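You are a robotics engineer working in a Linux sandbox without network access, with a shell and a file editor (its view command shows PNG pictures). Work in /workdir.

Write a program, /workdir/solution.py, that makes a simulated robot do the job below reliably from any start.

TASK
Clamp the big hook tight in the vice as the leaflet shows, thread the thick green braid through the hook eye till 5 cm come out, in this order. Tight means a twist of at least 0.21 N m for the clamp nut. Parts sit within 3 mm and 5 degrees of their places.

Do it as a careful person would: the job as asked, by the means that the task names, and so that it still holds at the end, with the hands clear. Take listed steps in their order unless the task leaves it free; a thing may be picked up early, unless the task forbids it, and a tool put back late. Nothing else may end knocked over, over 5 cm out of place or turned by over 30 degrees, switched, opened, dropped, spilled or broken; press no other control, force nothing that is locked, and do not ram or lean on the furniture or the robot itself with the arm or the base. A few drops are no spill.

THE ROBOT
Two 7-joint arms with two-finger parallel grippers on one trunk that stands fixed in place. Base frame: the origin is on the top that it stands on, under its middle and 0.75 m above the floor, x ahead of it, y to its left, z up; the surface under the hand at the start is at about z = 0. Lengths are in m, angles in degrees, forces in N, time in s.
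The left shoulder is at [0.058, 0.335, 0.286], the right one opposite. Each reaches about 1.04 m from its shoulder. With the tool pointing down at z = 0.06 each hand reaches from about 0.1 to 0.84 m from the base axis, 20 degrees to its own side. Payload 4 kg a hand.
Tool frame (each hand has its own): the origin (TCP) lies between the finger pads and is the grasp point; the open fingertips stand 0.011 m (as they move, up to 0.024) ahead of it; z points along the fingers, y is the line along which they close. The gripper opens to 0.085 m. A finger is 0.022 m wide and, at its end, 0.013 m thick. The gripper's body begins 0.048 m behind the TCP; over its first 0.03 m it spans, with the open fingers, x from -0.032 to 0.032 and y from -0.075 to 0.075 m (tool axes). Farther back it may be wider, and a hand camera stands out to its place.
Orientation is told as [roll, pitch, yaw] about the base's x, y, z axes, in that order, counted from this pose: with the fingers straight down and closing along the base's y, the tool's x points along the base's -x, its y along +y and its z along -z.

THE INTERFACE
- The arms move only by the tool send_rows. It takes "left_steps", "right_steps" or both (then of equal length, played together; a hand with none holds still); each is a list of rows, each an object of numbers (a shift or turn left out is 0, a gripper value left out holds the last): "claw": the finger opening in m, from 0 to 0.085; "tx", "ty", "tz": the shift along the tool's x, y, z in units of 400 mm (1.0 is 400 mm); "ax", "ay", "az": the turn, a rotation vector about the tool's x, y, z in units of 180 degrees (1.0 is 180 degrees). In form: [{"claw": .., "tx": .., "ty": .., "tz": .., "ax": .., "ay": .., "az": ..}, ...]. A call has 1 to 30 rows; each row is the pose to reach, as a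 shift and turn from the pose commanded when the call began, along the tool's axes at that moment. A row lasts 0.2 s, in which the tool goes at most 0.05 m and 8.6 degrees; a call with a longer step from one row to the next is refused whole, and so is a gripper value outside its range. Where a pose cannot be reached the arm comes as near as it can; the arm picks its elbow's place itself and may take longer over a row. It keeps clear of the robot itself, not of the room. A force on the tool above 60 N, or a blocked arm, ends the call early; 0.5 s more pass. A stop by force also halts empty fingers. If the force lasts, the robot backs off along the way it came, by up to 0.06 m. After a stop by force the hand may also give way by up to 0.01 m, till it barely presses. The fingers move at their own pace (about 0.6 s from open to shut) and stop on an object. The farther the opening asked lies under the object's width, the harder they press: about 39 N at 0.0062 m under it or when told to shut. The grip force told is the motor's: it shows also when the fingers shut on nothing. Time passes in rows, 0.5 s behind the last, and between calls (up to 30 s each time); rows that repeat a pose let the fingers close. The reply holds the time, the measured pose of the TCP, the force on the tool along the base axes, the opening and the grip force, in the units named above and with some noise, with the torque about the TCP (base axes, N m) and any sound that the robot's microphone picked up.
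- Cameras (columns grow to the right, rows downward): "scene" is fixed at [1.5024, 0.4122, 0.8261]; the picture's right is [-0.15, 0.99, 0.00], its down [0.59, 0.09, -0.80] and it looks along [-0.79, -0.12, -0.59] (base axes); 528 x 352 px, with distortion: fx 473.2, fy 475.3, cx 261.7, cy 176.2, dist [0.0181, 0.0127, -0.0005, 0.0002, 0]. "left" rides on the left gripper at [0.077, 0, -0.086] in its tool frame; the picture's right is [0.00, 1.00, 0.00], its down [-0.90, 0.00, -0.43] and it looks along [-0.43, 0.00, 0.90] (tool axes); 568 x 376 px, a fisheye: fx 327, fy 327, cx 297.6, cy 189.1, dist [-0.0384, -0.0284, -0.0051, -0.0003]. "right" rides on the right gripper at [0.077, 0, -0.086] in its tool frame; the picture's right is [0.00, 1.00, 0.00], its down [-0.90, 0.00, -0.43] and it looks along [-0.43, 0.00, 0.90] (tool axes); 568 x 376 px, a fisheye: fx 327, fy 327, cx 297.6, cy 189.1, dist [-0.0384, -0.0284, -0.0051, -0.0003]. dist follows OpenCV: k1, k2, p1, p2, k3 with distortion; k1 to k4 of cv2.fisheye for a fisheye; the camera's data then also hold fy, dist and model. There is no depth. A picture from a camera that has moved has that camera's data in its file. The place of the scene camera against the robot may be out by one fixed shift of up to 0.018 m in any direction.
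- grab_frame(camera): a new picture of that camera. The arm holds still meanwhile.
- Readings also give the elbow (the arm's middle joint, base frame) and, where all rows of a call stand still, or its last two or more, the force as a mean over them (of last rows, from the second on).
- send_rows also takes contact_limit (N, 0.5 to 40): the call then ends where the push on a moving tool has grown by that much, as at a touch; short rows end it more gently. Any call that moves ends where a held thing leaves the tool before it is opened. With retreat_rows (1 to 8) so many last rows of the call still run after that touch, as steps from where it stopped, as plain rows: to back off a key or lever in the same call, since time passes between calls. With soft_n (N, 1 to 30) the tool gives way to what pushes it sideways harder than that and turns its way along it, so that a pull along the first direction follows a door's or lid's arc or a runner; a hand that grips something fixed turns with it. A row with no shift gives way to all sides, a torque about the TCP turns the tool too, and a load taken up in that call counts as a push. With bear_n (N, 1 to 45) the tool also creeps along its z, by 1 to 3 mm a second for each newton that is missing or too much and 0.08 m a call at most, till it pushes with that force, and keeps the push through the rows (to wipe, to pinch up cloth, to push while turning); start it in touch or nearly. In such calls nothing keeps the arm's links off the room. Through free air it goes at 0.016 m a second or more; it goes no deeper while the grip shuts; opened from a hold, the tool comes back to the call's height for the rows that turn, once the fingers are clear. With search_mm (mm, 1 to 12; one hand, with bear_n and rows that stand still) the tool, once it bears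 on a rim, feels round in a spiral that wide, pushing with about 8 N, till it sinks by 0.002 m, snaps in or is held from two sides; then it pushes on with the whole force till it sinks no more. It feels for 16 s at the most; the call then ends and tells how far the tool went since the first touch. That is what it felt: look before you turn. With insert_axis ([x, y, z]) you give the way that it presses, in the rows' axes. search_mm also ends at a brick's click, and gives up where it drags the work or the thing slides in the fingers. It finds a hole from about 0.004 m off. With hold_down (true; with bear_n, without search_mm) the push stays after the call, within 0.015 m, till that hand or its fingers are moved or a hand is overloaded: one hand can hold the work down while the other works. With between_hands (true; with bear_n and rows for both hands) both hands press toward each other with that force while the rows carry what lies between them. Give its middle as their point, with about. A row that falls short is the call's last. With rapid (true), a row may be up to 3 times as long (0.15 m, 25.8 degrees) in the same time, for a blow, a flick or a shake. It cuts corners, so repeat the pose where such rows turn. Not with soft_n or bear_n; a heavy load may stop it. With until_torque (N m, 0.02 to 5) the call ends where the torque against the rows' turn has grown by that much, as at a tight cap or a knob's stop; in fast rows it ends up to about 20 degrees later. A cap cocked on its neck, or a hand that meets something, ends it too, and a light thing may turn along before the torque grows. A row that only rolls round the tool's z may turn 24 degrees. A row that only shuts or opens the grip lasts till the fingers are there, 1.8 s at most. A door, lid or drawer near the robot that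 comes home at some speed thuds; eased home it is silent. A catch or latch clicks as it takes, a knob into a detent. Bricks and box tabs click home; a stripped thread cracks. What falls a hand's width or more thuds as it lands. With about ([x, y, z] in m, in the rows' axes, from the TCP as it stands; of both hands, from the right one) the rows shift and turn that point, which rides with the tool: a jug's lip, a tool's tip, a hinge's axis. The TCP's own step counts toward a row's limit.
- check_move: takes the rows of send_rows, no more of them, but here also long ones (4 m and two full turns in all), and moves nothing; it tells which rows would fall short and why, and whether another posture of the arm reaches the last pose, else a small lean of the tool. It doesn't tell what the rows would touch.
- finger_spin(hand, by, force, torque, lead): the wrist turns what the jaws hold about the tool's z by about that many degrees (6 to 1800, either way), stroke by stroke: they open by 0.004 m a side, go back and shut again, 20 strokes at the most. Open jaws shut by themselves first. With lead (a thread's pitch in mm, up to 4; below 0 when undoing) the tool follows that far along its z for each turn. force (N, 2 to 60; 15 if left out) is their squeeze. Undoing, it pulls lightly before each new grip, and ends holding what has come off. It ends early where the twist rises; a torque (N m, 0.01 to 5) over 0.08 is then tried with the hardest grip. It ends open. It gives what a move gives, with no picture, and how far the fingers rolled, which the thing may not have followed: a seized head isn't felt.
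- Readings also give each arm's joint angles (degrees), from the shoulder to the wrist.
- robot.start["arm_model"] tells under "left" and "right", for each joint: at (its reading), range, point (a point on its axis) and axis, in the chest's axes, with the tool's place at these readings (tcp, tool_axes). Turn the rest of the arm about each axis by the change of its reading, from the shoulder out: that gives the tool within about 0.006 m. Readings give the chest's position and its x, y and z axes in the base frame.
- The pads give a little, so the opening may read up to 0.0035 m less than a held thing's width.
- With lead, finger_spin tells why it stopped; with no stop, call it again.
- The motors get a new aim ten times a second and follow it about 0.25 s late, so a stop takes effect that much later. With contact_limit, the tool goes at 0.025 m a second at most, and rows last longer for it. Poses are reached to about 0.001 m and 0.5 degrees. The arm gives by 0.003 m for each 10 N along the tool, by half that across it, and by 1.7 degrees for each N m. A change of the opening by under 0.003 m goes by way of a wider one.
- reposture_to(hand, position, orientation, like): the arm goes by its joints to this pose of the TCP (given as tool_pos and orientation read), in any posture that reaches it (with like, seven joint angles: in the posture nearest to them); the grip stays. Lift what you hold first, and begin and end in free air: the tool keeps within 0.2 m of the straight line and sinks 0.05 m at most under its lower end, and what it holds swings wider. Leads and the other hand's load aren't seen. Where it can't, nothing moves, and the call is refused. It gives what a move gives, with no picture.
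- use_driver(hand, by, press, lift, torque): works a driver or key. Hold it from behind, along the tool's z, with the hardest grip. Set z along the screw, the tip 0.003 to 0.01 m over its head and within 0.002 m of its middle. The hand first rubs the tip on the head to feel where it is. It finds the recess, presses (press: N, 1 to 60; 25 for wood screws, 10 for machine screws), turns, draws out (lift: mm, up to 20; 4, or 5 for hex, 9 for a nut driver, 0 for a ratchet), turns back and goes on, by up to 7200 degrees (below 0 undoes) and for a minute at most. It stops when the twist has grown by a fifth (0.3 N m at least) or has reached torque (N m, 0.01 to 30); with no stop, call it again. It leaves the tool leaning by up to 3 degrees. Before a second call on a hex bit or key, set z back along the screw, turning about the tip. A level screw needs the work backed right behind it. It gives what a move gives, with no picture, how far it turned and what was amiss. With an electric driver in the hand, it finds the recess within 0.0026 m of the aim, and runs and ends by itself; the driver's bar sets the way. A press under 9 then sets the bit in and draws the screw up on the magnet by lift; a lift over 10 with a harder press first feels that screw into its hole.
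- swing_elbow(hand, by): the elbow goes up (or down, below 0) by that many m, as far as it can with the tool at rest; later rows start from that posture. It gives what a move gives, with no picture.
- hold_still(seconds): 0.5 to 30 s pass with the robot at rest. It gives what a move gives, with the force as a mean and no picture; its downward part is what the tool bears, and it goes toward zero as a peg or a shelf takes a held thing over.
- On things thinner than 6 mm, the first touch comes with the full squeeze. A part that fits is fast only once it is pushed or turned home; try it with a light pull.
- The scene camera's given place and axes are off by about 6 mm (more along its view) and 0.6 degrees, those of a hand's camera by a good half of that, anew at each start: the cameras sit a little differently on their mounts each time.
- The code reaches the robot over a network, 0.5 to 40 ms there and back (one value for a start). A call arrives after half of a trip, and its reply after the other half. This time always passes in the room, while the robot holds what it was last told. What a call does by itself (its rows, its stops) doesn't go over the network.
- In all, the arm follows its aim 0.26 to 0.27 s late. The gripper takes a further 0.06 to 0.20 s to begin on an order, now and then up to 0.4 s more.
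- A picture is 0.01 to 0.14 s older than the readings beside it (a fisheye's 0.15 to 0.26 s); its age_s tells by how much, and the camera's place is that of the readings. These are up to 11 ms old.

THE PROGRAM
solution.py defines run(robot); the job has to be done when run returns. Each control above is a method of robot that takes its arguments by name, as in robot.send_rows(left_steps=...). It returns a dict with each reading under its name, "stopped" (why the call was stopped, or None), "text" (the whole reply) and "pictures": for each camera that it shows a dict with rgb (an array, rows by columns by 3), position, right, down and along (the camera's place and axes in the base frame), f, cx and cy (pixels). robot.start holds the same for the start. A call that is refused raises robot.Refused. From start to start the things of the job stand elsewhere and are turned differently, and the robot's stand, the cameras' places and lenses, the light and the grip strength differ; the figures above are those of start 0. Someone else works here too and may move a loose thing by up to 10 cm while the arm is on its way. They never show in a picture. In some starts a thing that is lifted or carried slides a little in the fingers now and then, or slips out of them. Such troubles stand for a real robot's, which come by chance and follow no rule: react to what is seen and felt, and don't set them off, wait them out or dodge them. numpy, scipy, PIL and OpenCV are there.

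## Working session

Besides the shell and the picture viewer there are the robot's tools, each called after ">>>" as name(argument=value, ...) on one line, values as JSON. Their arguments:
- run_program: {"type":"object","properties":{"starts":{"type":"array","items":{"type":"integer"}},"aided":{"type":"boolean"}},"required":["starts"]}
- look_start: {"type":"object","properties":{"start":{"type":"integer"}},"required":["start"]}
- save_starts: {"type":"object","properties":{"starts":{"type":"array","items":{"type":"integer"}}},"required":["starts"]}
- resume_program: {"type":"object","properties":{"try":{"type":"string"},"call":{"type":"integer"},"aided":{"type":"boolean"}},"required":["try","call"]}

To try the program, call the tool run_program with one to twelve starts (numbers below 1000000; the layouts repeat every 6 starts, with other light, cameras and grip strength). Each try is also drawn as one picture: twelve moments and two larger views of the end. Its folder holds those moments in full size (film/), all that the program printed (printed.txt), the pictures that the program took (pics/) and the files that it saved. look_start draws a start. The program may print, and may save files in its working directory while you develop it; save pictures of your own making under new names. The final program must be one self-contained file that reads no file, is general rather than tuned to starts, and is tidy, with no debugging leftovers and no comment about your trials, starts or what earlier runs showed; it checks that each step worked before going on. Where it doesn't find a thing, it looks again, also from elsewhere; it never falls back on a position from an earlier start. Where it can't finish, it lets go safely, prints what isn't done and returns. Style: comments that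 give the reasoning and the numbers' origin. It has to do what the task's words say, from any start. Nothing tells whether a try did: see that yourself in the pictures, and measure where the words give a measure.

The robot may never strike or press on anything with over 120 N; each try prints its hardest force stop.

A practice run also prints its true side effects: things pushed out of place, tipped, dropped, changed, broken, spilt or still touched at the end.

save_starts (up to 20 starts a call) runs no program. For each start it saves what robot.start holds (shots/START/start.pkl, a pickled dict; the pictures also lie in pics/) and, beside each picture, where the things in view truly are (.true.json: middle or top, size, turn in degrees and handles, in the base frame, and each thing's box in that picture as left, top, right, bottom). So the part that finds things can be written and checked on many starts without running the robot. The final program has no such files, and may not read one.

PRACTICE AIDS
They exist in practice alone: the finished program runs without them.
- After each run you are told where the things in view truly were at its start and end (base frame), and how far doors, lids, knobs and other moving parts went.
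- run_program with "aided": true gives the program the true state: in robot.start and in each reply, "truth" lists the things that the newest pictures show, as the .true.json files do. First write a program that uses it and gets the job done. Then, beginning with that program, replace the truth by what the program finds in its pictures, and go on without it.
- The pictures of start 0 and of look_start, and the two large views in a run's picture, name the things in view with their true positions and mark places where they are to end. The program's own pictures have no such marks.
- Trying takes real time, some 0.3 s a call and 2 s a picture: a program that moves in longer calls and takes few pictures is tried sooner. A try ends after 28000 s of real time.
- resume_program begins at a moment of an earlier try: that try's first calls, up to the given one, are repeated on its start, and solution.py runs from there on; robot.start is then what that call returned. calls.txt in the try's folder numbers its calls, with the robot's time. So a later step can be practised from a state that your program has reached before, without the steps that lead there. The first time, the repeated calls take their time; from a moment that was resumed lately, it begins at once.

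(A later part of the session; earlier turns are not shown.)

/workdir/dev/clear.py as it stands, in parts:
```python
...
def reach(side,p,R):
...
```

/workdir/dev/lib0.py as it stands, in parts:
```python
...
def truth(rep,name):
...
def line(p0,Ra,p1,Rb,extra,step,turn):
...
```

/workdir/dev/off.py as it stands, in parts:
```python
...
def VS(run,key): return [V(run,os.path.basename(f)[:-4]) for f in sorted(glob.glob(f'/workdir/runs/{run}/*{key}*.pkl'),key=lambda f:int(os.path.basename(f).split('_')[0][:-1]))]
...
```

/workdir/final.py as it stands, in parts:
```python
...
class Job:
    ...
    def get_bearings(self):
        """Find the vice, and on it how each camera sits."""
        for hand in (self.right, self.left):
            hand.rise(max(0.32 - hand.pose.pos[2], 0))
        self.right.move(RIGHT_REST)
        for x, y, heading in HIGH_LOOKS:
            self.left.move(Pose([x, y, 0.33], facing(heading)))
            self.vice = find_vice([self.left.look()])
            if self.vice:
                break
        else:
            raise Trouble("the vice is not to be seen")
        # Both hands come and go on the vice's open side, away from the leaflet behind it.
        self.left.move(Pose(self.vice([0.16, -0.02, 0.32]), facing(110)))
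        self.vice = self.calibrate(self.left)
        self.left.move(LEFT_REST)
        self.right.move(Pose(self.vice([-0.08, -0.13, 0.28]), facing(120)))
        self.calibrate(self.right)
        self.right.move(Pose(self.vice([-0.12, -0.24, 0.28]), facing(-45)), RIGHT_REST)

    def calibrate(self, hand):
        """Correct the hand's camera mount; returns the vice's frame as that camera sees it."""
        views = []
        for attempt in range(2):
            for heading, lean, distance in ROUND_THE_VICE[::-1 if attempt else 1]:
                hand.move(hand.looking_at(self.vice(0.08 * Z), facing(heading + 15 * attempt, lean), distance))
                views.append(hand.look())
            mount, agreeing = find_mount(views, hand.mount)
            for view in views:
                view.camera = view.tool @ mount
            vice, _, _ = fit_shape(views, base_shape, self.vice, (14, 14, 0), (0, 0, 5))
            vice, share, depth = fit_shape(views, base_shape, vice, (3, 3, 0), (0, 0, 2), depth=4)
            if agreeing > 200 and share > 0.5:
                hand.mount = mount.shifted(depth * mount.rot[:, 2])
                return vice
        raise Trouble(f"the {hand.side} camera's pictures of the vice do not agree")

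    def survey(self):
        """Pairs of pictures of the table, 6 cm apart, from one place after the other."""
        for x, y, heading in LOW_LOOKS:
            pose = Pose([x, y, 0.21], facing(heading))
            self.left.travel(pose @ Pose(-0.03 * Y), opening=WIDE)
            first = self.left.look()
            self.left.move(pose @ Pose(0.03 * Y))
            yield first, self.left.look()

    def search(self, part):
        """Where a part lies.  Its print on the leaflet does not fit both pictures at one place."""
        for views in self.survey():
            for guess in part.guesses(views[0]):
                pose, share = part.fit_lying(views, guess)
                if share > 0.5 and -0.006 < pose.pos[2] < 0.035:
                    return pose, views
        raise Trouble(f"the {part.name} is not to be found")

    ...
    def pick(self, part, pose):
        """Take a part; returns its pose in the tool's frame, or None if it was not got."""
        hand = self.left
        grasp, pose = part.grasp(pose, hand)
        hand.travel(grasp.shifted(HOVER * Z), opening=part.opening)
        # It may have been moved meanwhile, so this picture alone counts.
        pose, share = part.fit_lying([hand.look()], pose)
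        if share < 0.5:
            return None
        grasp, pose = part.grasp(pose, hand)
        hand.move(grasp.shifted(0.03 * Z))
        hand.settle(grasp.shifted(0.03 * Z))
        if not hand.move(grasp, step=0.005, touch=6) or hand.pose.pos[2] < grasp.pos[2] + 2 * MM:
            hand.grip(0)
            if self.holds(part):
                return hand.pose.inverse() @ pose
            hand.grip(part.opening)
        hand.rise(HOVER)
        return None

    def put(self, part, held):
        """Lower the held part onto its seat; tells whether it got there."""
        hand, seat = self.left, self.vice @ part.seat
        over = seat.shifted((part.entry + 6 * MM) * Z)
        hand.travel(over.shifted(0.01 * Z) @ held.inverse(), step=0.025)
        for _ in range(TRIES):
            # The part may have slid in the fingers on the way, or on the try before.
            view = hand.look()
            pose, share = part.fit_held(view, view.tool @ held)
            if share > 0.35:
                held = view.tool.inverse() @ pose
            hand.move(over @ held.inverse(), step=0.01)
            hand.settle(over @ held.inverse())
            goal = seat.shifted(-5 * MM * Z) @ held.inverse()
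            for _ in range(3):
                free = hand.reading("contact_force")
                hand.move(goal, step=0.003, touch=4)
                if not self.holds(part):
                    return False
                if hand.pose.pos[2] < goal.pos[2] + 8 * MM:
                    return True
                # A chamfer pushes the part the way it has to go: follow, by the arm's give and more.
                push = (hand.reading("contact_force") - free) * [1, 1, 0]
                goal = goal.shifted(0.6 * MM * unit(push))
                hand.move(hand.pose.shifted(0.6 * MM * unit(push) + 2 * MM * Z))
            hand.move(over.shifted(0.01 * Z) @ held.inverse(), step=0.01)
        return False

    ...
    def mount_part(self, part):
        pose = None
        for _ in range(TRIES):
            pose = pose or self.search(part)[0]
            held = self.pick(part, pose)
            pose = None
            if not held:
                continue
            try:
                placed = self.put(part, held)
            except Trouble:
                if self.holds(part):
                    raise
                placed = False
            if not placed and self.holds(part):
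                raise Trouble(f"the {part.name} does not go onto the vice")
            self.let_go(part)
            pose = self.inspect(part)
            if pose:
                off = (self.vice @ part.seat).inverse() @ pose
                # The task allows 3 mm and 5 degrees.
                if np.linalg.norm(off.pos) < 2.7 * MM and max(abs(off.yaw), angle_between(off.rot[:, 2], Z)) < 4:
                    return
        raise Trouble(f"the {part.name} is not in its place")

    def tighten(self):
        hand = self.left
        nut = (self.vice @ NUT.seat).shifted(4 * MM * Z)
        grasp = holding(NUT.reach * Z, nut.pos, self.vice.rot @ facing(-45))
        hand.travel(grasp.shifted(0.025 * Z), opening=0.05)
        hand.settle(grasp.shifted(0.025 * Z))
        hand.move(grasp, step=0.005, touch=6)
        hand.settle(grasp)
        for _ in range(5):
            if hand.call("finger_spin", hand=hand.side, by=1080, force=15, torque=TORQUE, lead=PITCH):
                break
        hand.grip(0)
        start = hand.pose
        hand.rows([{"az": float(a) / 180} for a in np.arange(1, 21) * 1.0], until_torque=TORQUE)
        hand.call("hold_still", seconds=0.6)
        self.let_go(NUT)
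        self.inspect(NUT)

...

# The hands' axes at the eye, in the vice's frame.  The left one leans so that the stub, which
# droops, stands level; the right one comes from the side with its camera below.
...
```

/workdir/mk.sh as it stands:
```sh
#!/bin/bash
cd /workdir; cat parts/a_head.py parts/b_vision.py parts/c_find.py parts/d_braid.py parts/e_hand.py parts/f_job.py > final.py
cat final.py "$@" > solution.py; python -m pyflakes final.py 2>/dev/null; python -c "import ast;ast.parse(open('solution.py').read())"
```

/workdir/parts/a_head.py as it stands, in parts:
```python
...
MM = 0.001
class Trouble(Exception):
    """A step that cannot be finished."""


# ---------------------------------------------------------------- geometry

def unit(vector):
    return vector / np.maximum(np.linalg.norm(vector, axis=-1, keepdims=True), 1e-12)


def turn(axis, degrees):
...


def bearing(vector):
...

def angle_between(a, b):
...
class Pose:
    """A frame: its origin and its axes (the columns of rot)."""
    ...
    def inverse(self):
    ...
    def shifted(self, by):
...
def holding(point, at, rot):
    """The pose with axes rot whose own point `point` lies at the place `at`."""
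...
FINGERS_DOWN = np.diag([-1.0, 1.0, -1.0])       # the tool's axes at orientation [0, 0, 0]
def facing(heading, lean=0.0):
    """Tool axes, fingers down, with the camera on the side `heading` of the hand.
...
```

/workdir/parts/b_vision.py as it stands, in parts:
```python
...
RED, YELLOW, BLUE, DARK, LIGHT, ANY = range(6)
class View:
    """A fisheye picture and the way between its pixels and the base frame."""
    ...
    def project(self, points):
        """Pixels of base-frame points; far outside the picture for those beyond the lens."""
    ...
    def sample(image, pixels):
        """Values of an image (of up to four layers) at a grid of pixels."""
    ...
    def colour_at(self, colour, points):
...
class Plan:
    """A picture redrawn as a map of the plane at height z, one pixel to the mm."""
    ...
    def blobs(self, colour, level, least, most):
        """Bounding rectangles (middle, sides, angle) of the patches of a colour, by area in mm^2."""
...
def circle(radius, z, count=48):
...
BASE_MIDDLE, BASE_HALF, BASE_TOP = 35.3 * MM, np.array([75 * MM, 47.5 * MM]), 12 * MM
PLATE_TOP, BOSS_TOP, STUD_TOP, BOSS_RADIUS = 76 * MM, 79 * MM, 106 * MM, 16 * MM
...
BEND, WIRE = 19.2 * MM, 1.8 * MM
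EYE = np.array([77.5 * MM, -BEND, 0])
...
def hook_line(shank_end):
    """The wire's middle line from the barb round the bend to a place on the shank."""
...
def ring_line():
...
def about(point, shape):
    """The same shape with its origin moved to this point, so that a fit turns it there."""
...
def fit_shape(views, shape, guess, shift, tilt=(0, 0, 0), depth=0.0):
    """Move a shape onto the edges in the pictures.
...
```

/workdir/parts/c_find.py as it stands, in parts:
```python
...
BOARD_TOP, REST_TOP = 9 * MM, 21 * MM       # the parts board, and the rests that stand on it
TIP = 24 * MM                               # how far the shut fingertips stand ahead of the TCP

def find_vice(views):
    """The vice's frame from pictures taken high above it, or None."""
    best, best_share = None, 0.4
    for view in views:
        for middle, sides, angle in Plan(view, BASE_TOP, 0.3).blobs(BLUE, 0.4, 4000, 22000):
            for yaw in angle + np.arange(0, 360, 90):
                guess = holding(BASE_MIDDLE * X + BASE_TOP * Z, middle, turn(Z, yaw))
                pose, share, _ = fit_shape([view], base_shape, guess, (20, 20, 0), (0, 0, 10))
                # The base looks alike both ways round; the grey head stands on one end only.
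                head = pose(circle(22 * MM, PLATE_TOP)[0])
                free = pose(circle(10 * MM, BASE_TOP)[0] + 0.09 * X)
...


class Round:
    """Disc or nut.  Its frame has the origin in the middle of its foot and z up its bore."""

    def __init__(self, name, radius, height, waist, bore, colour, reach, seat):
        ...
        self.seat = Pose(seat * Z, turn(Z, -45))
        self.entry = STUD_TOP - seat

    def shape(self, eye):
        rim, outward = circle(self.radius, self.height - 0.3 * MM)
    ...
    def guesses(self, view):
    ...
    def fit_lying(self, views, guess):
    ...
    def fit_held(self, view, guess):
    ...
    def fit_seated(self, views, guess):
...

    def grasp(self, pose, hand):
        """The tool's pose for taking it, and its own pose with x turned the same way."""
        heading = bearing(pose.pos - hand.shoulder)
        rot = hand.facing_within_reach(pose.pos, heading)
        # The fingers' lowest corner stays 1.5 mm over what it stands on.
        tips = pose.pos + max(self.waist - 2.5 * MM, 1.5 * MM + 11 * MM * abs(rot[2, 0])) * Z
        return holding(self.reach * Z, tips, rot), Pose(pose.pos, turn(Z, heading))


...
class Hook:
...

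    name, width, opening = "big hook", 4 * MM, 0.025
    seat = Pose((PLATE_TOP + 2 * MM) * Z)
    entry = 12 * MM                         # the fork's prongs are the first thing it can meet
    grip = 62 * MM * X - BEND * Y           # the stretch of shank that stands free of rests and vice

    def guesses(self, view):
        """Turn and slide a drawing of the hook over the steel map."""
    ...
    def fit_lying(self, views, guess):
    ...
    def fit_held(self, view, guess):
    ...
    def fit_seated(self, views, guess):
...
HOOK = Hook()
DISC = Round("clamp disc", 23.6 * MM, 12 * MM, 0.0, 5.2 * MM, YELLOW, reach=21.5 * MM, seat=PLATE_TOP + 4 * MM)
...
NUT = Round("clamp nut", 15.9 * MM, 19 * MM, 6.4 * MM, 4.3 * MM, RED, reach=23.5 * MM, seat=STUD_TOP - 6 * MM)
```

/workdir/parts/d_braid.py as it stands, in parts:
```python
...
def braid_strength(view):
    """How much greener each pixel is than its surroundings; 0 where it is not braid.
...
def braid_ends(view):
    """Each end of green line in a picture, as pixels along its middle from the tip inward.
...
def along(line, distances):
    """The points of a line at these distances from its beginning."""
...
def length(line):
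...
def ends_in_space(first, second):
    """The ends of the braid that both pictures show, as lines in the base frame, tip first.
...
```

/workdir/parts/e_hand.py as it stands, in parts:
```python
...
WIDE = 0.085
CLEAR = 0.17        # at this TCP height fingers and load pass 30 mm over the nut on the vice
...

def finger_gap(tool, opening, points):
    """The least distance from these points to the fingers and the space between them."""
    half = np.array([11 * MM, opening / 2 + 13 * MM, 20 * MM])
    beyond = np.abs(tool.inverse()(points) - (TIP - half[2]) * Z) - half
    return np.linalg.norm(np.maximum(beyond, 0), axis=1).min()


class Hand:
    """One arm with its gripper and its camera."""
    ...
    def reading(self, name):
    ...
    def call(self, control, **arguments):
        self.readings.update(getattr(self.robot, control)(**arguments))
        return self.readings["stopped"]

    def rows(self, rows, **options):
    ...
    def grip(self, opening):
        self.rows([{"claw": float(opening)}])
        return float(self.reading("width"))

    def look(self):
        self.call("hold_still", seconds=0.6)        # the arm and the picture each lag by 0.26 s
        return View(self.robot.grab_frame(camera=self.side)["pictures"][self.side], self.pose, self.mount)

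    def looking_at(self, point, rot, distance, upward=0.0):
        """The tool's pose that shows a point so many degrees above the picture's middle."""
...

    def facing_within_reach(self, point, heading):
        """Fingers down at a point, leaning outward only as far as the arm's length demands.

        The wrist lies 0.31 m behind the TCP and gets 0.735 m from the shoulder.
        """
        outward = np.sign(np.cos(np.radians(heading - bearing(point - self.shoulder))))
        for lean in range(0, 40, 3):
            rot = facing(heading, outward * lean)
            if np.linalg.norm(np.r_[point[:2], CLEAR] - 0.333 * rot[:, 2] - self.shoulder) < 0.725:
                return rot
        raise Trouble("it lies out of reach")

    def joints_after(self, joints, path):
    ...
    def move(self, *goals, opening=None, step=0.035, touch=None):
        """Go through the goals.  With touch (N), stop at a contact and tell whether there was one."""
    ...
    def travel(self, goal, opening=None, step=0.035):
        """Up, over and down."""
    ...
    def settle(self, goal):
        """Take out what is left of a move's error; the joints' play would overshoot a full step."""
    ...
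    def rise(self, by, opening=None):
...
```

View /workdir/v/a.png

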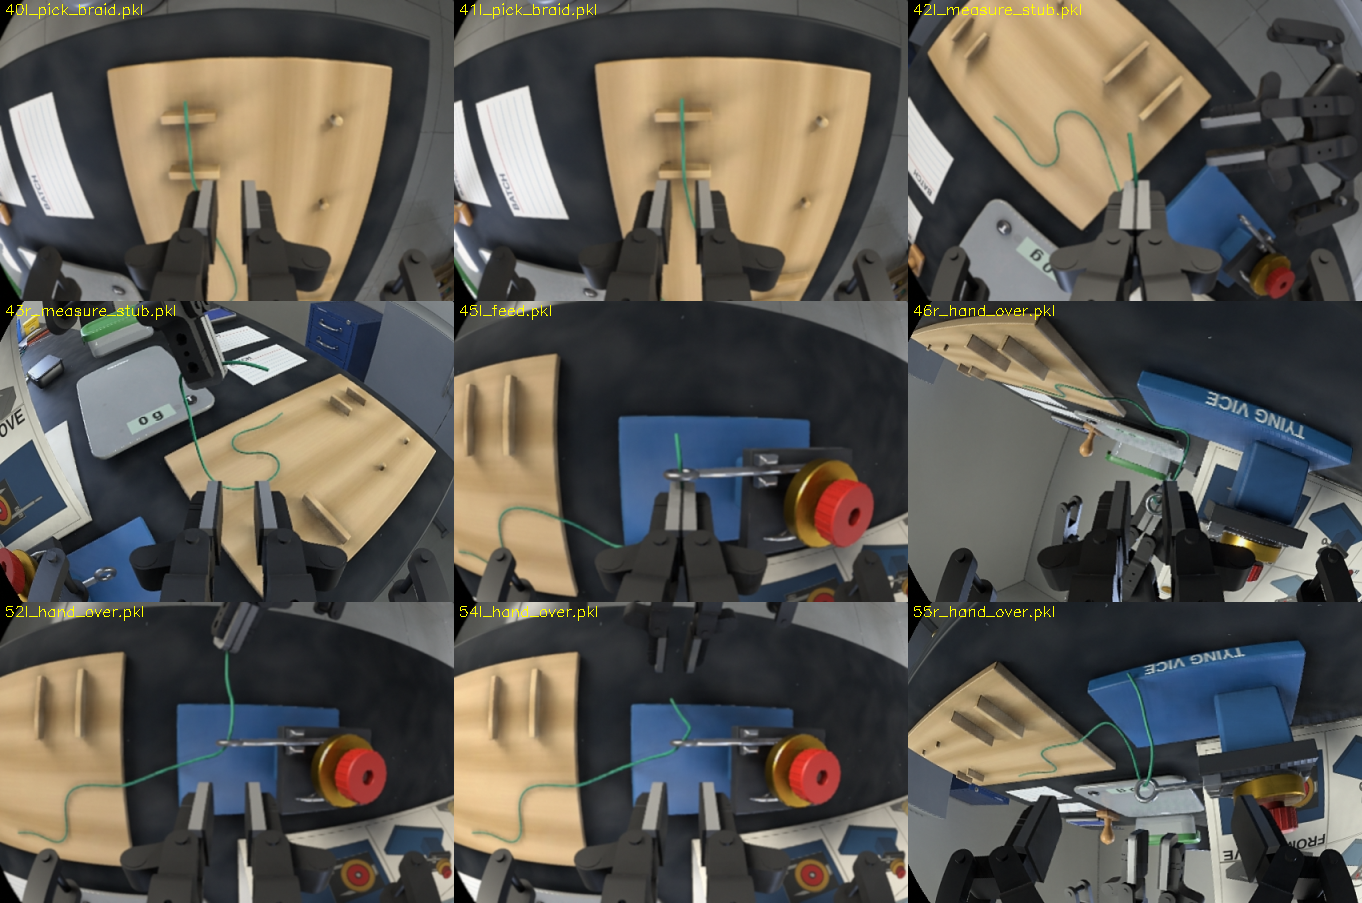

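```bash
cd /workdir && cp -r parts parts_014 && python - <<'E'
import re
def sub(f,a,b):
    s=open(f).read(); assert s.count(a)==1,(f,a,s.count(a)); open(f,'w').write(s.replace(a,b))
sub('parts/a_head.py','''    """A step that cannot be finished."""
''','''    """A step that cannot be finished."""


class Slipped(Trouble):
    """The held thing has left the fingers."""
''')
f='parts/c_find.py'
sub(f,'''    def grasp(self, pose, hand):
        """The tool's pose for taking it, and its own pose with x turned the same way."""
        heading = bearing(pose.pos - hand.shoulder)
        rot = hand.facing_within_reach(pose.pos, heading)
        # The fingers' lowest corner stays 1.5 mm over what it stands on.
        tips = pose.pos + max(self.waist - 2.5 * MM, 1.5 * MM + 11 * MM * abs(rot[2, 0])) * Z
        return holding(self.reach * Z, tips, rot), Pose(pose.pos, turn(Z, heading))
''','''    def grasp(self, pose, shoulder):
        """Where the fingertips go, and the headings that serve, best first.

        They stop just short of the ground.  With the camera outward, the hand can lean for reach.
        """
        turns = np.array(sorted(range(-150, 181, 30), key=abs))
        return pose.pos + max(self.waist / 2, 1.5 * MM) * Z, bearing(pose.pos - shoulder) + turns

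    def in_fingers(self, pose):
        """Its pose in the tool's frame once the pads have centred it and set it square to them."""
        up = unit(pose.rot[:, 2] * [1, 0, 1])
        return Pose(pose.pos * [1, 0, 1], np.c_[np.cross(-Y, up), -Y, up])
''')
sub(f,'''    def grasp(self, pose, hand):
        """The tool's pose for taking it, the camera over the bend, and its own pose."""
        shank = pose(self.grip)
        rot = hand.facing_within_reach(shank, pose.yaw + 180)
        # The fingertips reach 8 mm under the shank on the rests, less where it lies on its eye.
        depth = 8 * MM if shank[2] > REST_TOP else 4 * MM
        return holding(TIP * Z, shank - depth * Z, rot), pose
''','''    def grasp(self, pose, shoulder):
        """The fingertips go 8 mm under the shank, and the camera over the bend."""
        return pose(self.grip) - 8 * MM * Z, [pose.yaw + 180]

    def in_fingers(self, pose):
        """Its pose in the tool's frame once the pads have centred the shank and turned it along them."""
        return holding(self.grip, pose(self.grip) * [1, 0, 1], turn(Z, 180 - pose.yaw) @ pose.rot)
''')
sub(f,'''    name, width, opening = "big hook", 4 * MM, 0.025
''','''    name, width, opening, reach = "big hook", 4 * MM, 0.025, TIP
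''')
f='parts/e_hand.py'
sub(f,'''def finger_gap(tool, opening, points):
    """The least distance from these points to the fingers and the space between them."""
    half = np.array([11 * MM, opening / 2 + 13 * MM, 20 * MM])
    beyond = np.abs(tool.inverse()(points) - (TIP - half[2]) * Z) - half
    return np.linalg.norm(np.maximum(beyond, 0), axis=1).min()
''','''def hand_gap(tool, opening, points):
    """The least distance from these points to boxes round the gripper."""
    half = opening / 2 / MM
    boxes = np.array([[[-11, -13 - half, -18], [11, 13 + half, 24]],        # fingers
                      [[-16, -31 - half, -35], [16, 31 + half, -18]],       # their links
                      [[-32, -78, -320], [32, 78, -35]],                    # body
                      [[-57, -48, -174], [100, 48, -85]]]) * MM             # camera
    local = tool.inverse()(points)[:, None]
    return np.linalg.norm(local - np.clip(local, boxes[:, 0], boxes[:, 1]), axis=2).min()
''')
sub(f,'''        self.readings.update(getattr(self.robot, control)(**arguments))
        return self.readings["stopped"]
''','''        """Use one of the robot's controls; returns why it stopped early, if it did."""
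        try:
            self.readings.update(getattr(self.robot, control)(**arguments))
        except self.robot.Refused as refusal:
            raise Trouble(refusal) from refusal
        stopped = self.readings["stopped"]
        if stopped and "left the tool" in stopped:
            raise Slipped(stopped)
        return stopped
''')
sub(f,'''        self.rows([{"claw": float(opening)}])
        return float(self.reading("width"))
''','''        self.rows([{"claw": float(opening)}])

    def holds(self, part):
        # The pads give, so the opening may read up to 3.5 mm short.
        return -3.5 * MM < self.reading("width") - part.width < 2.5 * MM and self.reading("grasp_force") > 5
''')
sub(f,'''    def looking_at(self, point''','''    def look_twice(self, goal, aside, opening):
        """A picture from so far beside the goal, and one from the goal."""
        self.travel(goal @ Pose(aside * Y), opening=opening)
        first = self.look()
        self.move(goal)
        return first, self.look()

    def looking_at(self, point''')
sub(f,'''    def facing_within_reach(self, point, heading):
        """Fingers down at a point, leaning outward only as far as the arm's length demands.

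        The wrist lies 0.31 m behind the TCP and gets 0.735 m from the shoulder.
        """
        outward = np.sign(np.cos(np.radians(heading - bearing(point - self.shoulder))))
        for lean in range(0, 40, 3):
            rot = facing(heading, outward * lean)
            if np.linalg.norm(np.r_[point[:2], CLEAR] - 0.333 * rot[:, 2] - self.shoulder) < 0.725:
                return rot
        raise Trouble("it lies out of reach")
''','''    def reaches(self, tool):
        """The wrist lies 0.31 m behind the TCP and gets 0.735 m from the shoulder."""
        return np.linalg.norm(tool(-0.31 * Z) - self.shoulder) < 0.725
''')
E
cat > parts/f_job.py <<'E'
# ---------------------------------------------------------------- the work place

TRIES = 5
RIGHT_REST = Pose([0.40, -0.25, 0.33], facing(120))
LEFT_REST = Pose([0.60, 0.40, 0.30], facing(-95))
# Places to look for the vice from, as x, y and heading, high over all that stands on the table.
HIGH_LOOKS = ((0.55, 0.42, 160), (0.60, 0.25, 70), (0.55, 0.10, 0), (0.55, 0.58, -90))
# Places to look for loose things from, in the vice's frame: over the board, then round the vice.
LOW_LOOKS = ((0.26, 0.02, 180), (0.24, -0.01, 0), (0.12, -0.03, -45), (0.17, 0.06, 45),
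             (0.02, -0.07, -90), (0.36, 0.08, -90))
# Heading, lean and distance of the pictures that calibrate a camera: all round the vice, as far
# as a wrist turns, and from two distances, without which a shift along the view would not show.
ROUND_THE_VICE = ((85, 20, 0.26), (40, 0, 0.21), (0, 25, 0.21), (-45, -10, 0.21),
                  (-90, -25, 0.21), (-90, 10, 0.21), (-140, -25, 0.26))
HOVER = 0.045       # from this far above its grasp a thing is in full view


def grid(low, high, step=5 * MM):
    """Points that fill a box."""
    lines = [np.linspace(a, b, int((b - a) / step) + 2) for a, b in zip(low, high)]
    return np.stack(np.meshgrid(*lines), axis=-1).reshape(-1, 3)


class Bench:
    """The two hands, the vice that they work at, and the ways of looking and taking there."""

    def __init__(self, robot):
        readings = dict(robot.start)
        self.left, self.right = Hand(robot, "left", readings), Hand(robot, "right", readings)
        self.vice = None
        self.obstacles = None       # points of what stands high enough to be in a hand's way
        self.taken_from = None      # the left hand's pose when it took what it now holds

    def get_bearings(self):
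        """Find the vice, and on it how each camera sits."""
        for hand in (self.right, self.left):
            hand.rise(max(0.32 - hand.pose.pos[2], 0))
        self.right.move(RIGHT_REST)
        for x, y, heading in HIGH_LOOKS:
            self.left.move(Pose([x, y, 0.33], facing(heading)))
            self.vice = find_vice(self.left.look())
            if self.vice:
                break
        else:
            raise Trouble("the vice is not to be seen")
        # Both hands come and go on the vice's open side, away from the leaflet behind it.
        self.left.move(self.vice @ Pose([0.16, -0.02, 0.32], facing(65)))
        self.vice = self.calibrate(self.left)
        self.left.move(LEFT_REST)
        self.right.move(self.vice @ Pose([-0.08, -0.13, 0.28], facing(75)))
        self.calibrate(self.right)
        self.right.move(self.vice @ Pose([-0.12, -0.24, 0.28], facing(-90)), RIGHT_REST)
        head = grid([-0.035, -0.03, BASE_TOP], [0.044, 0.03, PLATE_TOP])
        stud = grid([0, 0, PLATE_TOP], [0, 0, STUD_TOP])
        # The leaflet's foot is 7 cm behind the stud, and it leans away by 35 degrees.
        leaflet = grid([-0.3, 0, 0], [0.07, 0, 0.3], 0.01) @ turn(X, -35).T + 0.07 * Y
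        self.obstacles = self.vice(np.vstack([head, stud, leaflet]))

    def calibrate(self, hand):
        """Correct the hand's camera mount; returns the vice's frame as that camera sees it."""
        views = []
        for shift, round_trip in ((0, ROUND_THE_VICE), (15, ROUND_THE_VICE[::-1])):
            for heading, lean, distance in round_trip:
                rot = self.vice.rot @ facing(heading + shift, lean)
                hand.move(hand.looking_at(self.vice(0.08 * Z), rot, distance))
                views.append(hand.look())
            mount, agreeing = find_mount(views, hand.mount)
            for view in views:
                view.camera = view.tool @ mount
            vice, _, _ = fit_shape(views, base_shape, self.vice, (14, 14, 0), (0, 0, 5))
            vice, share, depth = fit_shape(views, base_shape, vice, (3, 3, 0), (0, 0, 2), depth=4)
            if agreeing > 200 and share > 0.5:
                hand.mount = mount.shifted(depth * mount.rot[:, 2])
                return vice
        raise Trouble(f"the {hand.side} camera's pictures of the vice do not agree")

    def survey(self):
        """Pairs of pictures of the table, 6 cm apart, from one place after the other."""
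        for x, y, heading in LOW_LOOKS:
            yield self.left.look_twice(self.vice @ Pose([x, y, 0.21], facing(heading)), -0.06, WIDE)

    def look_round(self, point, distance):
        """Pictures of a place at the vice from three sides; asked again, from three others."""
        for shift in (0, 20):
            views = []
            for heading, lean in ((0, 0), (-45, -20), (-90, -25)):
                rot = self.vice.rot @ facing(heading + shift, lean)
                self.left.travel(self.left.looking_at(point, rot, distance), opening=WIDE)
                views.append(self.left.look())
            yield views

    def way_in(self, tips, headings, opening, reach):
        """The left hand's pose with the fingers' lowest edge at `tips`, or None if there is none.

        The hand leans only as far as the arm's length or the vice demand, on the whole way down.
        """
        for heading in headings:
            for lean in sorted(range(-33, 34, 3), key=abs):
                rot = facing(heading, lean)
                tool = holding(reach * Z, tips + 11 * MM * abs(rot[2, 0]) * Z, rot)
                way = [tool.shifted(up * Z) for up in np.linspace(0, CLEAR - tool.pos[2], 6)]
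                if self.left.reaches(way[-1]) and all(hand_gap(p, opening, self.obstacles) > 3 * MM for p in way):
                    return tool
        return None

    def hover(self, grasp, opening):
        """Two pictures from over a grasp, the first from the side away from the vice."""
        side = np.copysign(0.03, grasp.rot[:, 1] @ (grasp.pos - self.vice.pos))
        return self.left.look_twice(grasp.shifted(HOVER * Z), side, opening)

    def lower_onto(self, grasp, opening, spare):
        """Feel down to a grasp; tells whether the left hand came within `spare` of it."""
        hand, ready = self.left, grasp.shifted(0.025 * Z)
        hand.move(ready, opening=opening)
        hand.settle(ready)
        hand.move(grasp, step=0.005, touch=5)
        return hand.pose.pos[2] < grasp.pos[2] + spare

    def carry(self, goal):
        """Bring a load up to the vice at a slant, so that it has little way to fall if it slips."""
        here = self.left.pose
        back = (here.pos - goal.pos) * [1, 1, 0]
        distance = np.linalg.norm(back)
        # 4 cm clear the pegs, rests and parts on the board; the vice and the hook in it need 14 cm.
        lift = 0.04 if distance > 0.18 else max(goal.pos[2] - here.pos[2], 0.04)
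        self.left.move(here.shifted(lift * Z), goal.shifted(min(distance, 0.14) * unit(back)), goal, step=0.025)

    def let_go(self):
        self.left.grip(min(self.left.reading("width") + 0.016, WIDE))
        self.taken_from = None
        self.left.rise(0.05)

    def put_back(self):
        """Lay what the left hand holds where it was taken from."""
        try:
            self.left.travel(self.taken_from.shifted(0.025 * Z), step=0.025)
            self.left.move(self.taken_from, step=0.005, touch=4)
        except Slipped:
            pass
        self.let_go()

    def rest_right(self):
        """Take the right hand out by the vice's open side."""
        if np.linalg.norm(self.right.pose.pos - RIGHT_REST.pos) > 0.02:
            self.right.move(self.right.pose.shifted(self.vice.rot @ [0, -0.1, 0.08]), RIGHT_REST)

    def clear_hands(self):
        """Leave both hands open, empty and away from the work."""
        if self.vice:
            self.right.grip(max(self.right.reading("width"), 0.016))
            self.rest_right()
        if self.taken_from:
            self.put_back()
        self.left.travel(LEFT_REST, opening=WIDE)


# ---------------------------------------------------------------- clamping the hook

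TORQUE = 0.3        # N m; 0.21 are asked, and the reading's noise is 0.02
PITCH = 1.25        # mm, of the M8 stud


class Clamping:
    """Hook, disc and nut onto the vice, in the leaflet's order."""

    def __init__(self, bench):
        self.bench, self.hand = bench, bench.left

    def search(self, part):
        """Where a part lies.  Its print on the leaflet does not fit both pictures at one place."""
        for views in self.bench.survey():
            for guess in part.guesses(views[1]):
                pose, share = part.fit_lying(views, guess)
                if share > 0.5 and -0.006 < pose.pos[2] < 0.035:
                    return pose
        raise Trouble(f"the {part.name} is not to be found")

    def grasp(self, part, pose):
        tool = self.bench.way_in(*part.grasp(pose, self.hand.shoulder), part.opening, part.reach)
        if not tool:
            raise Trouble(f"the hand cannot get at the {part.name}")
        return tool

    def pick(self, part, pose):
        """Take a part; returns its pose in the tool's frame, or None if it was not got."""
        hand = self.hand
        # It may have been moved meanwhile, so only the close pictures count.
        pose, share = part.fit_lying(self.bench.hover(self.grasp(part, pose), part.opening), pose)
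        if share < 0.5:
            return None
        # The ground may stop the fingers up to 6 mm early; the part's top would stop them at 10 mm.
        if self.bench.lower_onto(self.grasp(part, pose), part.opening, spare=7 * MM):
            hand.grip(0)
            if hand.holds(part):
                self.bench.taken_from = hand.pose
                return part.in_fingers(hand.pose.inverse() @ pose)
            hand.grip(part.opening)
        hand.rise(HOVER)
        return None

    def put(self, part, held):
        """Lower the held part onto its seat; tells whether it got there."""
        hand, seat = self.hand, self.bench.vice @ part.seat
        above = seat.shifted((STUD_TOP + 0.014 - seat.pos[2]) * Z)
        over = seat.shifted((part.entry + 6 * MM) * Z)
        self.bench.carry(above @ held.inverse())
        for _ in range(3):
            # The part may have slid in the fingers on the way, or on the try before.
            view = hand.look()
            if not hand.holds(part):
                raise Slipped()
            pose, share = part.fit_held(view, view.tool @ held)
            if share > 0.35:
                held = view.tool.inverse() @ pose
            hand.move(above @ held.inverse(), over @ held.inverse(), step=0.01)
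            hand.settle(over @ held.inverse())
            goal = seat.shifted(-5 * MM * Z) @ held.inverse()
            for _ in range(3):
                free = hand.reading("contact_force")
                hand.move(goal, step=0.003, touch=4)
                if hand.pose.pos[2] < goal.pos[2] + 8 * MM:
                    return True
                # A chamfer pushes the part the way it has to go: follow, by the arm's give and more.
                aside = 0.6 * MM * unit((hand.reading("contact_force") - free) * [1, 1, 0])
                goal = goal.shifted(aside)
                hand.move(hand.pose.shifted(aside + 2 * MM * Z))
            hand.move(above @ held.inverse(), step=0.01)
        return False

    def inspect(self, part):
        """The part's pose on the vice, or None if it is not there."""
        for views in self.bench.look_round(self.bench.vice([0.02, -0.01, 0.085]), 0.2):
            pose, share = part.fit_seated(views, self.bench.vice @ part.seat)
            if share > 0.4:
                return pose
        return None

    def mount(self, part):
        """Bring a part to its seat, however often it has to be taken up; returns its pose there."""
        pose = None
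        for _ in range(TRIES):
            held, pose = self.pick(part, pose or self.search(part)), None
            if not held:
                continue
            try:
                if not self.put(part, held):
                    self.bench.put_back()
                    continue
            except Slipped:
                print(f"The {part.name} slipped out of the fingers.")
            self.bench.let_go()
            pose = self.inspect(part)
            if pose:
                off = (self.bench.vice @ part.seat).inverse() @ pose
                # The task allows 3 mm and 5 degrees.
                if np.linalg.norm(off.pos) < 2.7 * MM and max(abs(off.yaw), angle_between(off.rot[:, 2], Z)) < 4:
                    self.bench.obstacles = np.vstack([self.bench.obstacles, pose(part.body)])
                    return pose
        raise Trouble(f"the {part.name} is not in its place")

    def tighten(self):
        """Put the nut on and spin it down; it is tight when it lies on the disc and resists."""
        hand, vice = self.hand, self.bench.vice
        nut = self.mount(NUT)
        for _ in range(3):
            # The fingertips stay 5 mm above the nut's foot, and so above the disc.
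            grasp = holding(NUT.reach * Z, vice((nut.pos[2] + 5 * MM) * Z), vice.rot @ facing(-45))
            hand.travel(grasp.shifted(0.025 * Z), opening=NUT.opening)
            if not self.bench.lower_onto(grasp, NUT.opening, spare=3 * MM):
                raise Trouble("the fingers do not get round the nut")
            hand.settle(grasp)
            # The nut has 8 mm, or 6.4 turns, to go, and each stroke loses a little.
            for _ in range(4):
                if hand.call("finger_spin", hand=hand.side, by=1080, force=15, torque=TORQUE, lead=PITCH):
                    break
            # Try the twist once more, slowly, with the hardest grip and room in the wrist.
            hand.move(Pose(hand.pose.pos, grasp.rot))
            hand.grip(0)
            rows = [{"az": degrees / 180} for degrees in np.arange(0.5, 15.1, 0.5).tolist()]
            firm = hand.holds(NUT) and "torque" in (hand.rows(rows, until_torque=TORQUE) or "")
            self.bench.let_go()
            nut = self.inspect(NUT)
            if not nut:
                raise Trouble("the nut is no longer on the stud")
            if firm and nut.pos[2] < DISC.seat.pos[2] + DISC.height + 2 * MM:
                return
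        raise Trouble("the nut does not come tight")


# ---------------------------------------------------------------- threading the braid

# The hands' axes at the eye, in the vice's frame; the braid goes through toward -y.  The left
# hand leans so that the stub, which droops, stands level; the right one comes from the side with
# its camera below.  Both are tipped a little toward the hook's eye end, to keep off the nut.
FEEDING = turn(Y, 10) @ facing(-90, 20)
DRAWING = turn(Z, -10) @ turn(Y, -20) @ facing(-90, -60)
OUTLET = np.array([11 * MM, 0, 14.5 * MM])      # where the braid leaves the left fingers
INLET = np.array([-6 * MM, 0, TIP])             # where it enters the right ones
GRIP_AT = 35 * MM       # this far from the tip, the fingers fit between the braid's two rests
PINCH = 0.016           # the right fingers' opening round the braid
DRAWN = 0.08            # with so much out, the tip reaches the vice's base and cannot run back
ENOUGH = 0.055          # 5 cm are asked; the pictures may err by 3 mm


class Threading:
    """The left hand pushes a short stub of braid through the eye, the right one pulls it on."""

    def __init__(self, bench):
        self.bench, self.left, self.right = bench, bench.left, bench.right
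        self.eye = self.out = self.steel = None
        self.tip = None             # where the end in use was last

    def find_eye(self):
        guess = self.bench.vice @ HOOK.seat @ Pose(EYE)
        for views in self.bench.look_round(guess.pos, 0.175):
            pose, share, _ = fit_shape(views, about(EYE, eye_shape), guess, (4, 4, 3), (0, 3, 3))
            if share > 0.4:
                self.eye, self.out = Pose(pose.pos, guess.rot), -guess.rot[:, 1]
                self.steel = self.eye(HOOK.body - EYE)
                return
        raise Trouble("the hook's eye is not in its place")

    def grasp(self, end):
        """The left hand's pose for taking an end, the camera over the tip, or None."""
        if length(end) < GRIP_AT:
            return None
        before, place, behind = along(end, GRIP_AT + np.array([-0.01, 0, 0.01]))
        # A deep grip, of 9.5 mm where the ground allows it, keeps the stub from kinking.
        return self.bench.way_in(place - 9.5 * MM * Z, [bearing(before - behind)], 0.012, TIP)

    def search(self):
        """An end of the braid that can be taken: the one last used, or else the raised one."""
        for views in self.bench.survey():
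            ends = [end for end in ends_in_space(*views) if -0.01 < end[0, 2] < 0.035 and self.grasp(end)]
            if ends:
                return min(ends, key=lambda e: -e[0, 2] if self.tip is None else np.linalg.norm(e[0] - self.tip))
        raise Trouble("no end of the braid can be got at")

    def pick(self, seen):
        """Shut the left fingers on an end; tells whether it still lay there."""
        # Half open, the fingers do not hide the braid.
        first, second = self.bench.hover(self.grasp(seen), 0.05)
        ends = [end for end in ends_in_space(second, first) if np.linalg.norm(end[0] - seen[0]) < 0.015]
        grasp = self.grasp(max(ends, key=length)) if ends else None
        if not grasp or not self.bench.lower_onto(grasp, 0.012, spare=0.013):
            return False
        self.left.grip(0)
        self.bench.taken_from, self.tip = self.left.pose, seen[0]
        return True

    def measure_stub(self):
        """The braid that stands out of the left fingers, tip first, in the tool's frame, or None.

        The left camera sees it from above and the right one from the side.
        """
        vice = self.bench.vice
        show = holding(OUTLET, vice([0.19, 0.02, 0.15]), vice.rot @ turn(Z, 45) @ FEEDING)
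        self.left.travel(show, step=0.025)
        for heading in (55, 70):
            watch = self.right.looking_at(show(OUTLET + 0.012 * X), vice.rot @ facing(heading, 65), 0.14, upward=20)
            away = (watch @ Pose(-0.1 * Z)).shifted(0.05 * Z)
            self.right.move(away, watch, opening=PINCH)
            top, side = self.left.look(), self.right.look()
            self.right.move(away)
            for end in ends_in_space(top, side):
                stub = top.tool.inverse()(end)
                if stub[0, 0] > OUTLET[0] + 6 * MM and np.linalg.norm(stub[-1] - OUTLET) < 0.014:
                    return stub
        return None

    def feed(self, stub):
        """Push the stub through the eye; returns it in the base frame, or None if it did not pass."""
        hand = self.left
        ahead = unit(stub[0] - along(stub, 14 * MM))
        rot = self.eye.rot @ FEEDING
        # The eye takes a stub that is 20 degrees askew; the hand turns for what is more.
        askew = bearing(self.eye.rot.T @ rot @ ahead) + 90
        rot = turn(Z, np.clip(askew, -20, 20) - askew) @ rot
        # Each point of the stub in turn comes to the eye's middle, while the fingers have room.
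        poses = [holding(point, self.eye.pos, rot) for point in along(stub, np.arange(0, length(stub), MM))]
        poses = [pose for pose in poses if hand_gap(pose, 0, self.steel) > 3.5 * MM]
        # The right fingers need 12 mm of it, and it has to meet the eye within 50 degrees.
        if not 12 < len(poses) < 40 or angle_between(rot @ ahead, self.out) > 50:
            raise Kinked()
        start = holding(stub[0] + 8 * MM * ahead, self.eye.pos, rot)
        hand.move(start.shifted(0.04 * Z - 0.015 * self.out), step=0.025)
        self.tip = self.eye.pos
        hand.move(start, step=0.015)
        hand.settle(start)
        hand.move(*poses[::-3][::-1], touch=3)
        # A stub that has met the ring, or has slid in the fingers, is not where it should be (3 mm).
        view, end = hand.look(), hand.pose(stub)
        if any(np.linalg.norm(line[0] - view.project(end[0])) < 9 for line in braid_ends(view)):
            return end
        return None

    def pinch(self, end):
        """Shut the right fingers on as much of the end as they can get.

        Returns how far from the tip they hold it.
        """
        hand, rot, options = self.right, self.eye.rot @ DRAWING, []
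        depths = np.arange(0, min(length(end), 0.045), MM)
        points = along(end, depths)
        for depth, point in zip(depths, points):
            for inset in (0, 4 * MM, 8 * MM):
                tool = holding(INLET - inset * Z, point, rot)
                local = tool.inverse()(points)
                between = (np.abs(local[:, 0]) < 10 * MM) & (local[:, 2] < TIP - MM)
                # Lower than 3 cm under the eye, the camera would meet the table.
                if between.any() and (point - self.eye.pos) @ self.out > 0 and point[2] > self.eye.pos[2] - 0.03:
                    tool = tool @ Pose(local[between, 1].mean() * Y)
                    if hand_gap(tool, PINCH, self.steel) > 3.5 * MM:
                        options.append((between.sum(), depth, inset, tool))
        if not options:
            return None
        _, depth, _, tool = max(options)
        ready = tool.shifted(0.03 * self.out)
        hand.move(ready.shifted(0.08 * self.out + 0.1 * Z), ready.shifted(0.04 * self.out + 0.02 * Z), ready,
                  opening=PINCH)
        hand.settle(ready)
        hand.move(tool, step=0.005, touch=3)
        hand.grip(0)
        return depth

    def release_right(self):
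        hand = self.right
        hand.grip(PINCH)
        hand.move(hand.pose.shifted(0.03 * self.out + 5 * MM * Z), step=0.02)

    def hand_over(self):
        """Get the braid from the left hand through the eye into the right one.

        Returns how far from the tip that holds it, or None if the left hand still has it.
        """
        for _ in range(3):
            stub = self.measure_stub()
            if stub is None:
                return None
            end = self.feed(stub)
            depth = None if end is None else self.pinch(end)
            if depth is not None:
                # Shut fingers read the same with and without braid, but a braid in both hands resists.
                if self.right.move(self.right.pose.shifted(5 * MM * self.out), step=0.5 * MM, touch=2):
                    self.left.grip(PINCH)
                    self.bench.taken_from = None
                    self.left.move(self.left.pose @ Pose(-0.04 * Z), step=0.02)
                    return depth
                self.release_right()
                self.bench.rest_right()
            self.left.move(self.left.pose.shifted(-0.03 * self.out), step=0.01)
        return None

    def draw(self, depth):
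        """Pull the braid out, and bring the end down before letting go, so that it does not swing back."""
        span = DRAWN - depth
        level, down = (span * turn(X, degrees) @ -Y for degrees in (20, 59))
        if not self.right.move(holding(INLET, self.eye(level), self.eye.rot @ DRAWING), step=0.005, touch=8):
            self.right.move(holding(INLET, self.eye(0.96 * down), self.eye.rot @ facing(-90, -32)), step=0.01)

    def end_through_eye(self):
        """The end that hangs out of the eye, tip first, or None."""
        opening = self.eye(grid([-3 * MM, -MM, -5 * MM], [3 * MM, MM, 0], 0.5 * MM))
        for views in self.bench.look_round(self.eye(-0.025 * Z), 0.2):
            # The first picture shows the eye edge-on.
            green = np.min([view.sample(braid_strength(view), view.project(opening)) for view in views[1:]], axis=0)
            ends = [end for i, j in ((2, 1), (2, 0), (1, 0)) for end in ends_in_space(views[i], views[j])
                    if (end[0] - self.eye.pos) @ self.out > 3 * MM
                    and np.linalg.norm(end - self.eye.pos, axis=1).min() < 0.02]
            if green.max() > 0 and ends:
                return max(ends, key=lambda end: np.linalg.norm(end[0] - self.eye.pos))
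        return None

    def thread(self):
        self.find_eye()
        end = None
        for _ in range(2 * TRIES):
            if end is None and not self.pick(self.search()):
                continue
            try:
                depth = self.hand_over() if end is None else self.pinch(end)
                if depth is not None:
                    self.draw(depth)
            except Slipped:
                print("The braid slipped out of the fingers.")
                self.bench.let_go()
            except Kinked:
                pass
            if self.right.reading("width") < PINCH / 2:
                self.release_right()
            self.bench.rest_right()
            if self.bench.taken_from:
                self.bench.put_back()
                continue
            end = self.end_through_eye()
            if end is not None and np.linalg.norm(end[0] - self.eye.pos) > ENOUGH:
                return
        raise Trouble("the braid does not stay in the eye")


class Kinked(Trouble):
    """The stub is too short, too long or too crooked for the eye."""


def run(robot):
    bench = Bench(robot)
    clamping = Clamping(bench)
    steps = [("finding the vice", bench.get_bearings),
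             ("laying the hook in the vice", lambda: clamping.mount(HOOK)),
             ("putting the disc on", lambda: clamping.mount(DISC)),
             ("tightening the nut", clamping.tighten),
             ("threading the braid", Threading(bench).thread)]
    try:
        while steps:
            steps[0][1]()
            del steps[0]
        print("The hook is clamped tight and the braid hangs through its eye.")
    except Trouble as trouble:
        print(f"Not done: {', '.join(name for name, _ in steps)} ({trouble}).")
    try:
        bench.clear_hands()
    except Trouble as trouble:
        print(f"The hands are not clear ({trouble}).")
E
python - <<'E'
def sub(f,a,b):
    s=open(f).read(); assert s.count(a)==1,(f,a,s.count(a)); open(f,'w').write(s.replace(a,b))
f='/workdir/parts/c_find.py'
s=open(f).read()
i=s.index('def find_vice'); j=s.index('class Round')
s=s[:i]+'''def find_vice(view):
    """The vice's frame from a picture taken high above it, or None."""
    best, best_share = None, 0.4
    for middle, _, angle in Plan(view, BASE_TOP, 0.3).blobs(BLUE, 0.4, 4000, 22000):
        for yaw in angle + np.arange(0, 360, 90):
            guess = holding(BASE_MIDDLE * X + BASE_TOP * Z, middle, turn(Z, yaw))
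            pose, share, _ = fit_shape([view], base_shape, guess, (20, 20, 0), (0, 0, 10))
            # The base looks alike both ways round; the grey head stands on one end only.
            head = pose(circle(22 * MM, PLATE_TOP)[0])
            free = pose(circle(10 * MM, BASE_TOP)[0] + 0.09 * X)
            blue = [np.median(view.colour_at(BLUE, spot)) for spot in (head, free)]
            if share > best_share and blue[0] < 0.3 < blue[1]:
                best, best_share = pose, share
    return best


'''+s[j:]
open(f,'w').write(s)
sub(f,'''        self.entry = STUD_TOP - seat
''','''        self.entry = STUD_TOP - seat
        self.body = np.vstack([circle(radius, z)[0] for z in (0, height)])
''')
sub(f,'''    grip = 62 * MM * X - BEND * Y           # the stretch of shank that stands free of rests and vice
''','''    grip = 62 * MM * X - BEND * Y           # the stretch of shank that stands free of rests and vice
    body = np.vstack([hook_line(0.07), ring_line()])
''')
E
cat > dev/hooks.py <<'E'


# ======== development hooks (not part of the final program)
import pickle, traceback, sys, time
np.set_printoptions(precision=2, suppress=True, linewidth=220)
LOG = open('log.txt', 'w'); STATE = {'n': 0, 'truth': {}, 'bench': None, 'thr': None, 'calls': 0}
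CLASSES = (Bench, Clamping, Threading)
def log(*a): print(*a, file=LOG); LOG.flush()
def caller():
    f = sys._getframe(2); names = []
    while f:
        if isinstance(f.f_locals.get('self'), CLASSES) and f.f_code.co_name != 'w': names.append(f.f_code.co_name)
        f = f.f_back
    names = [n for n in names if n not in ('look_round', 'hover', 'lower_onto', '<listcomp>')]
    return names[0] if names else '?'
def vf(p):
    j = STATE['bench']
    return (j.vice.inverse()(p) if j and j.vice else np.array(p)) * 1e3
_call = Hand.call
def wcall(self, control, **k):
    try: return _call(self, control, **k)
    finally:
        r = self.readings; STATE['calls'] += 1; s = r['stopped']
        if control != 'hold_still' or caller() in ('tighten',):
            extra = [l for l in r['text'].split('\n') if any(w in l for w in ('sound', 'heard', 'thud', 'crack', 'click'))]
            log('  #%d' % STATE['calls'], caller(), self.side[0], control[:6], r['clock'], vf(self.pose.pos), self.reading('orientation'), 'F', self.reading('contact_force'), 'T', self.reading('wrist_torque'), 'w', self.reading('width'), self.reading('grasp_force'), 'q7', self.reading('joint angles')[6], (s or '').replace('stopped in ', '')[:75], ' '.join(extra)[:80])
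Hand.call = wcall
def wlook(self):
    self.call("hold_still", seconds=0.6)
    rep = self.robot.grab_frame(camera=self.side); pic = dict(rep["pictures"][self.side]); STATE['calls'] += 1
    v = View(pic, self.pose, self.mount); STATE['n'] += 1; v.name = '%02d%s_%s' % (STATE['n'], self.side[0], caller())
    pic.update(p=v.tool.pos, R=v.tool.rot, truth=rep.get('truth'), mount=(self.mount.pos, self.mount.rot), width=self.reading('width'))
    j = STATE['bench']; t = STATE['thr']; eye = t and t.eye; pic['vice'] = j.vice and (j.vice.pos, j.vice.rot); pic['eye'] = eye and (eye.pos, eye.rot)
    pickle.dump(pic, open(v.name + '.pkl', 'wb')); v.truth = {t['name']: t for t in rep.get('truth') or []}; STATE['truth'] = v.truth
    b = v.truth.get('thick green braid')
    log(' pic', v.name, '#%d' % STATE['calls'], *([eye.inverse()(np.array(b['corners'][:-1])).__mul__(1e3).round().astype(int).tolist()] if b and eye and 'corners' in b else []))
    return v
Hand.look = wlook
def true_pose(part):
    t = STATE['truth'].get(part.name)
    if not t: return None
    return holding(np.array([0.0323, -0.0005, 0]) if part is HOOK else part.height / 2 * Z, np.array(t['centre']), turn(Z, t['yaw'])), t['tilt']
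for cls in (Round, Hook):
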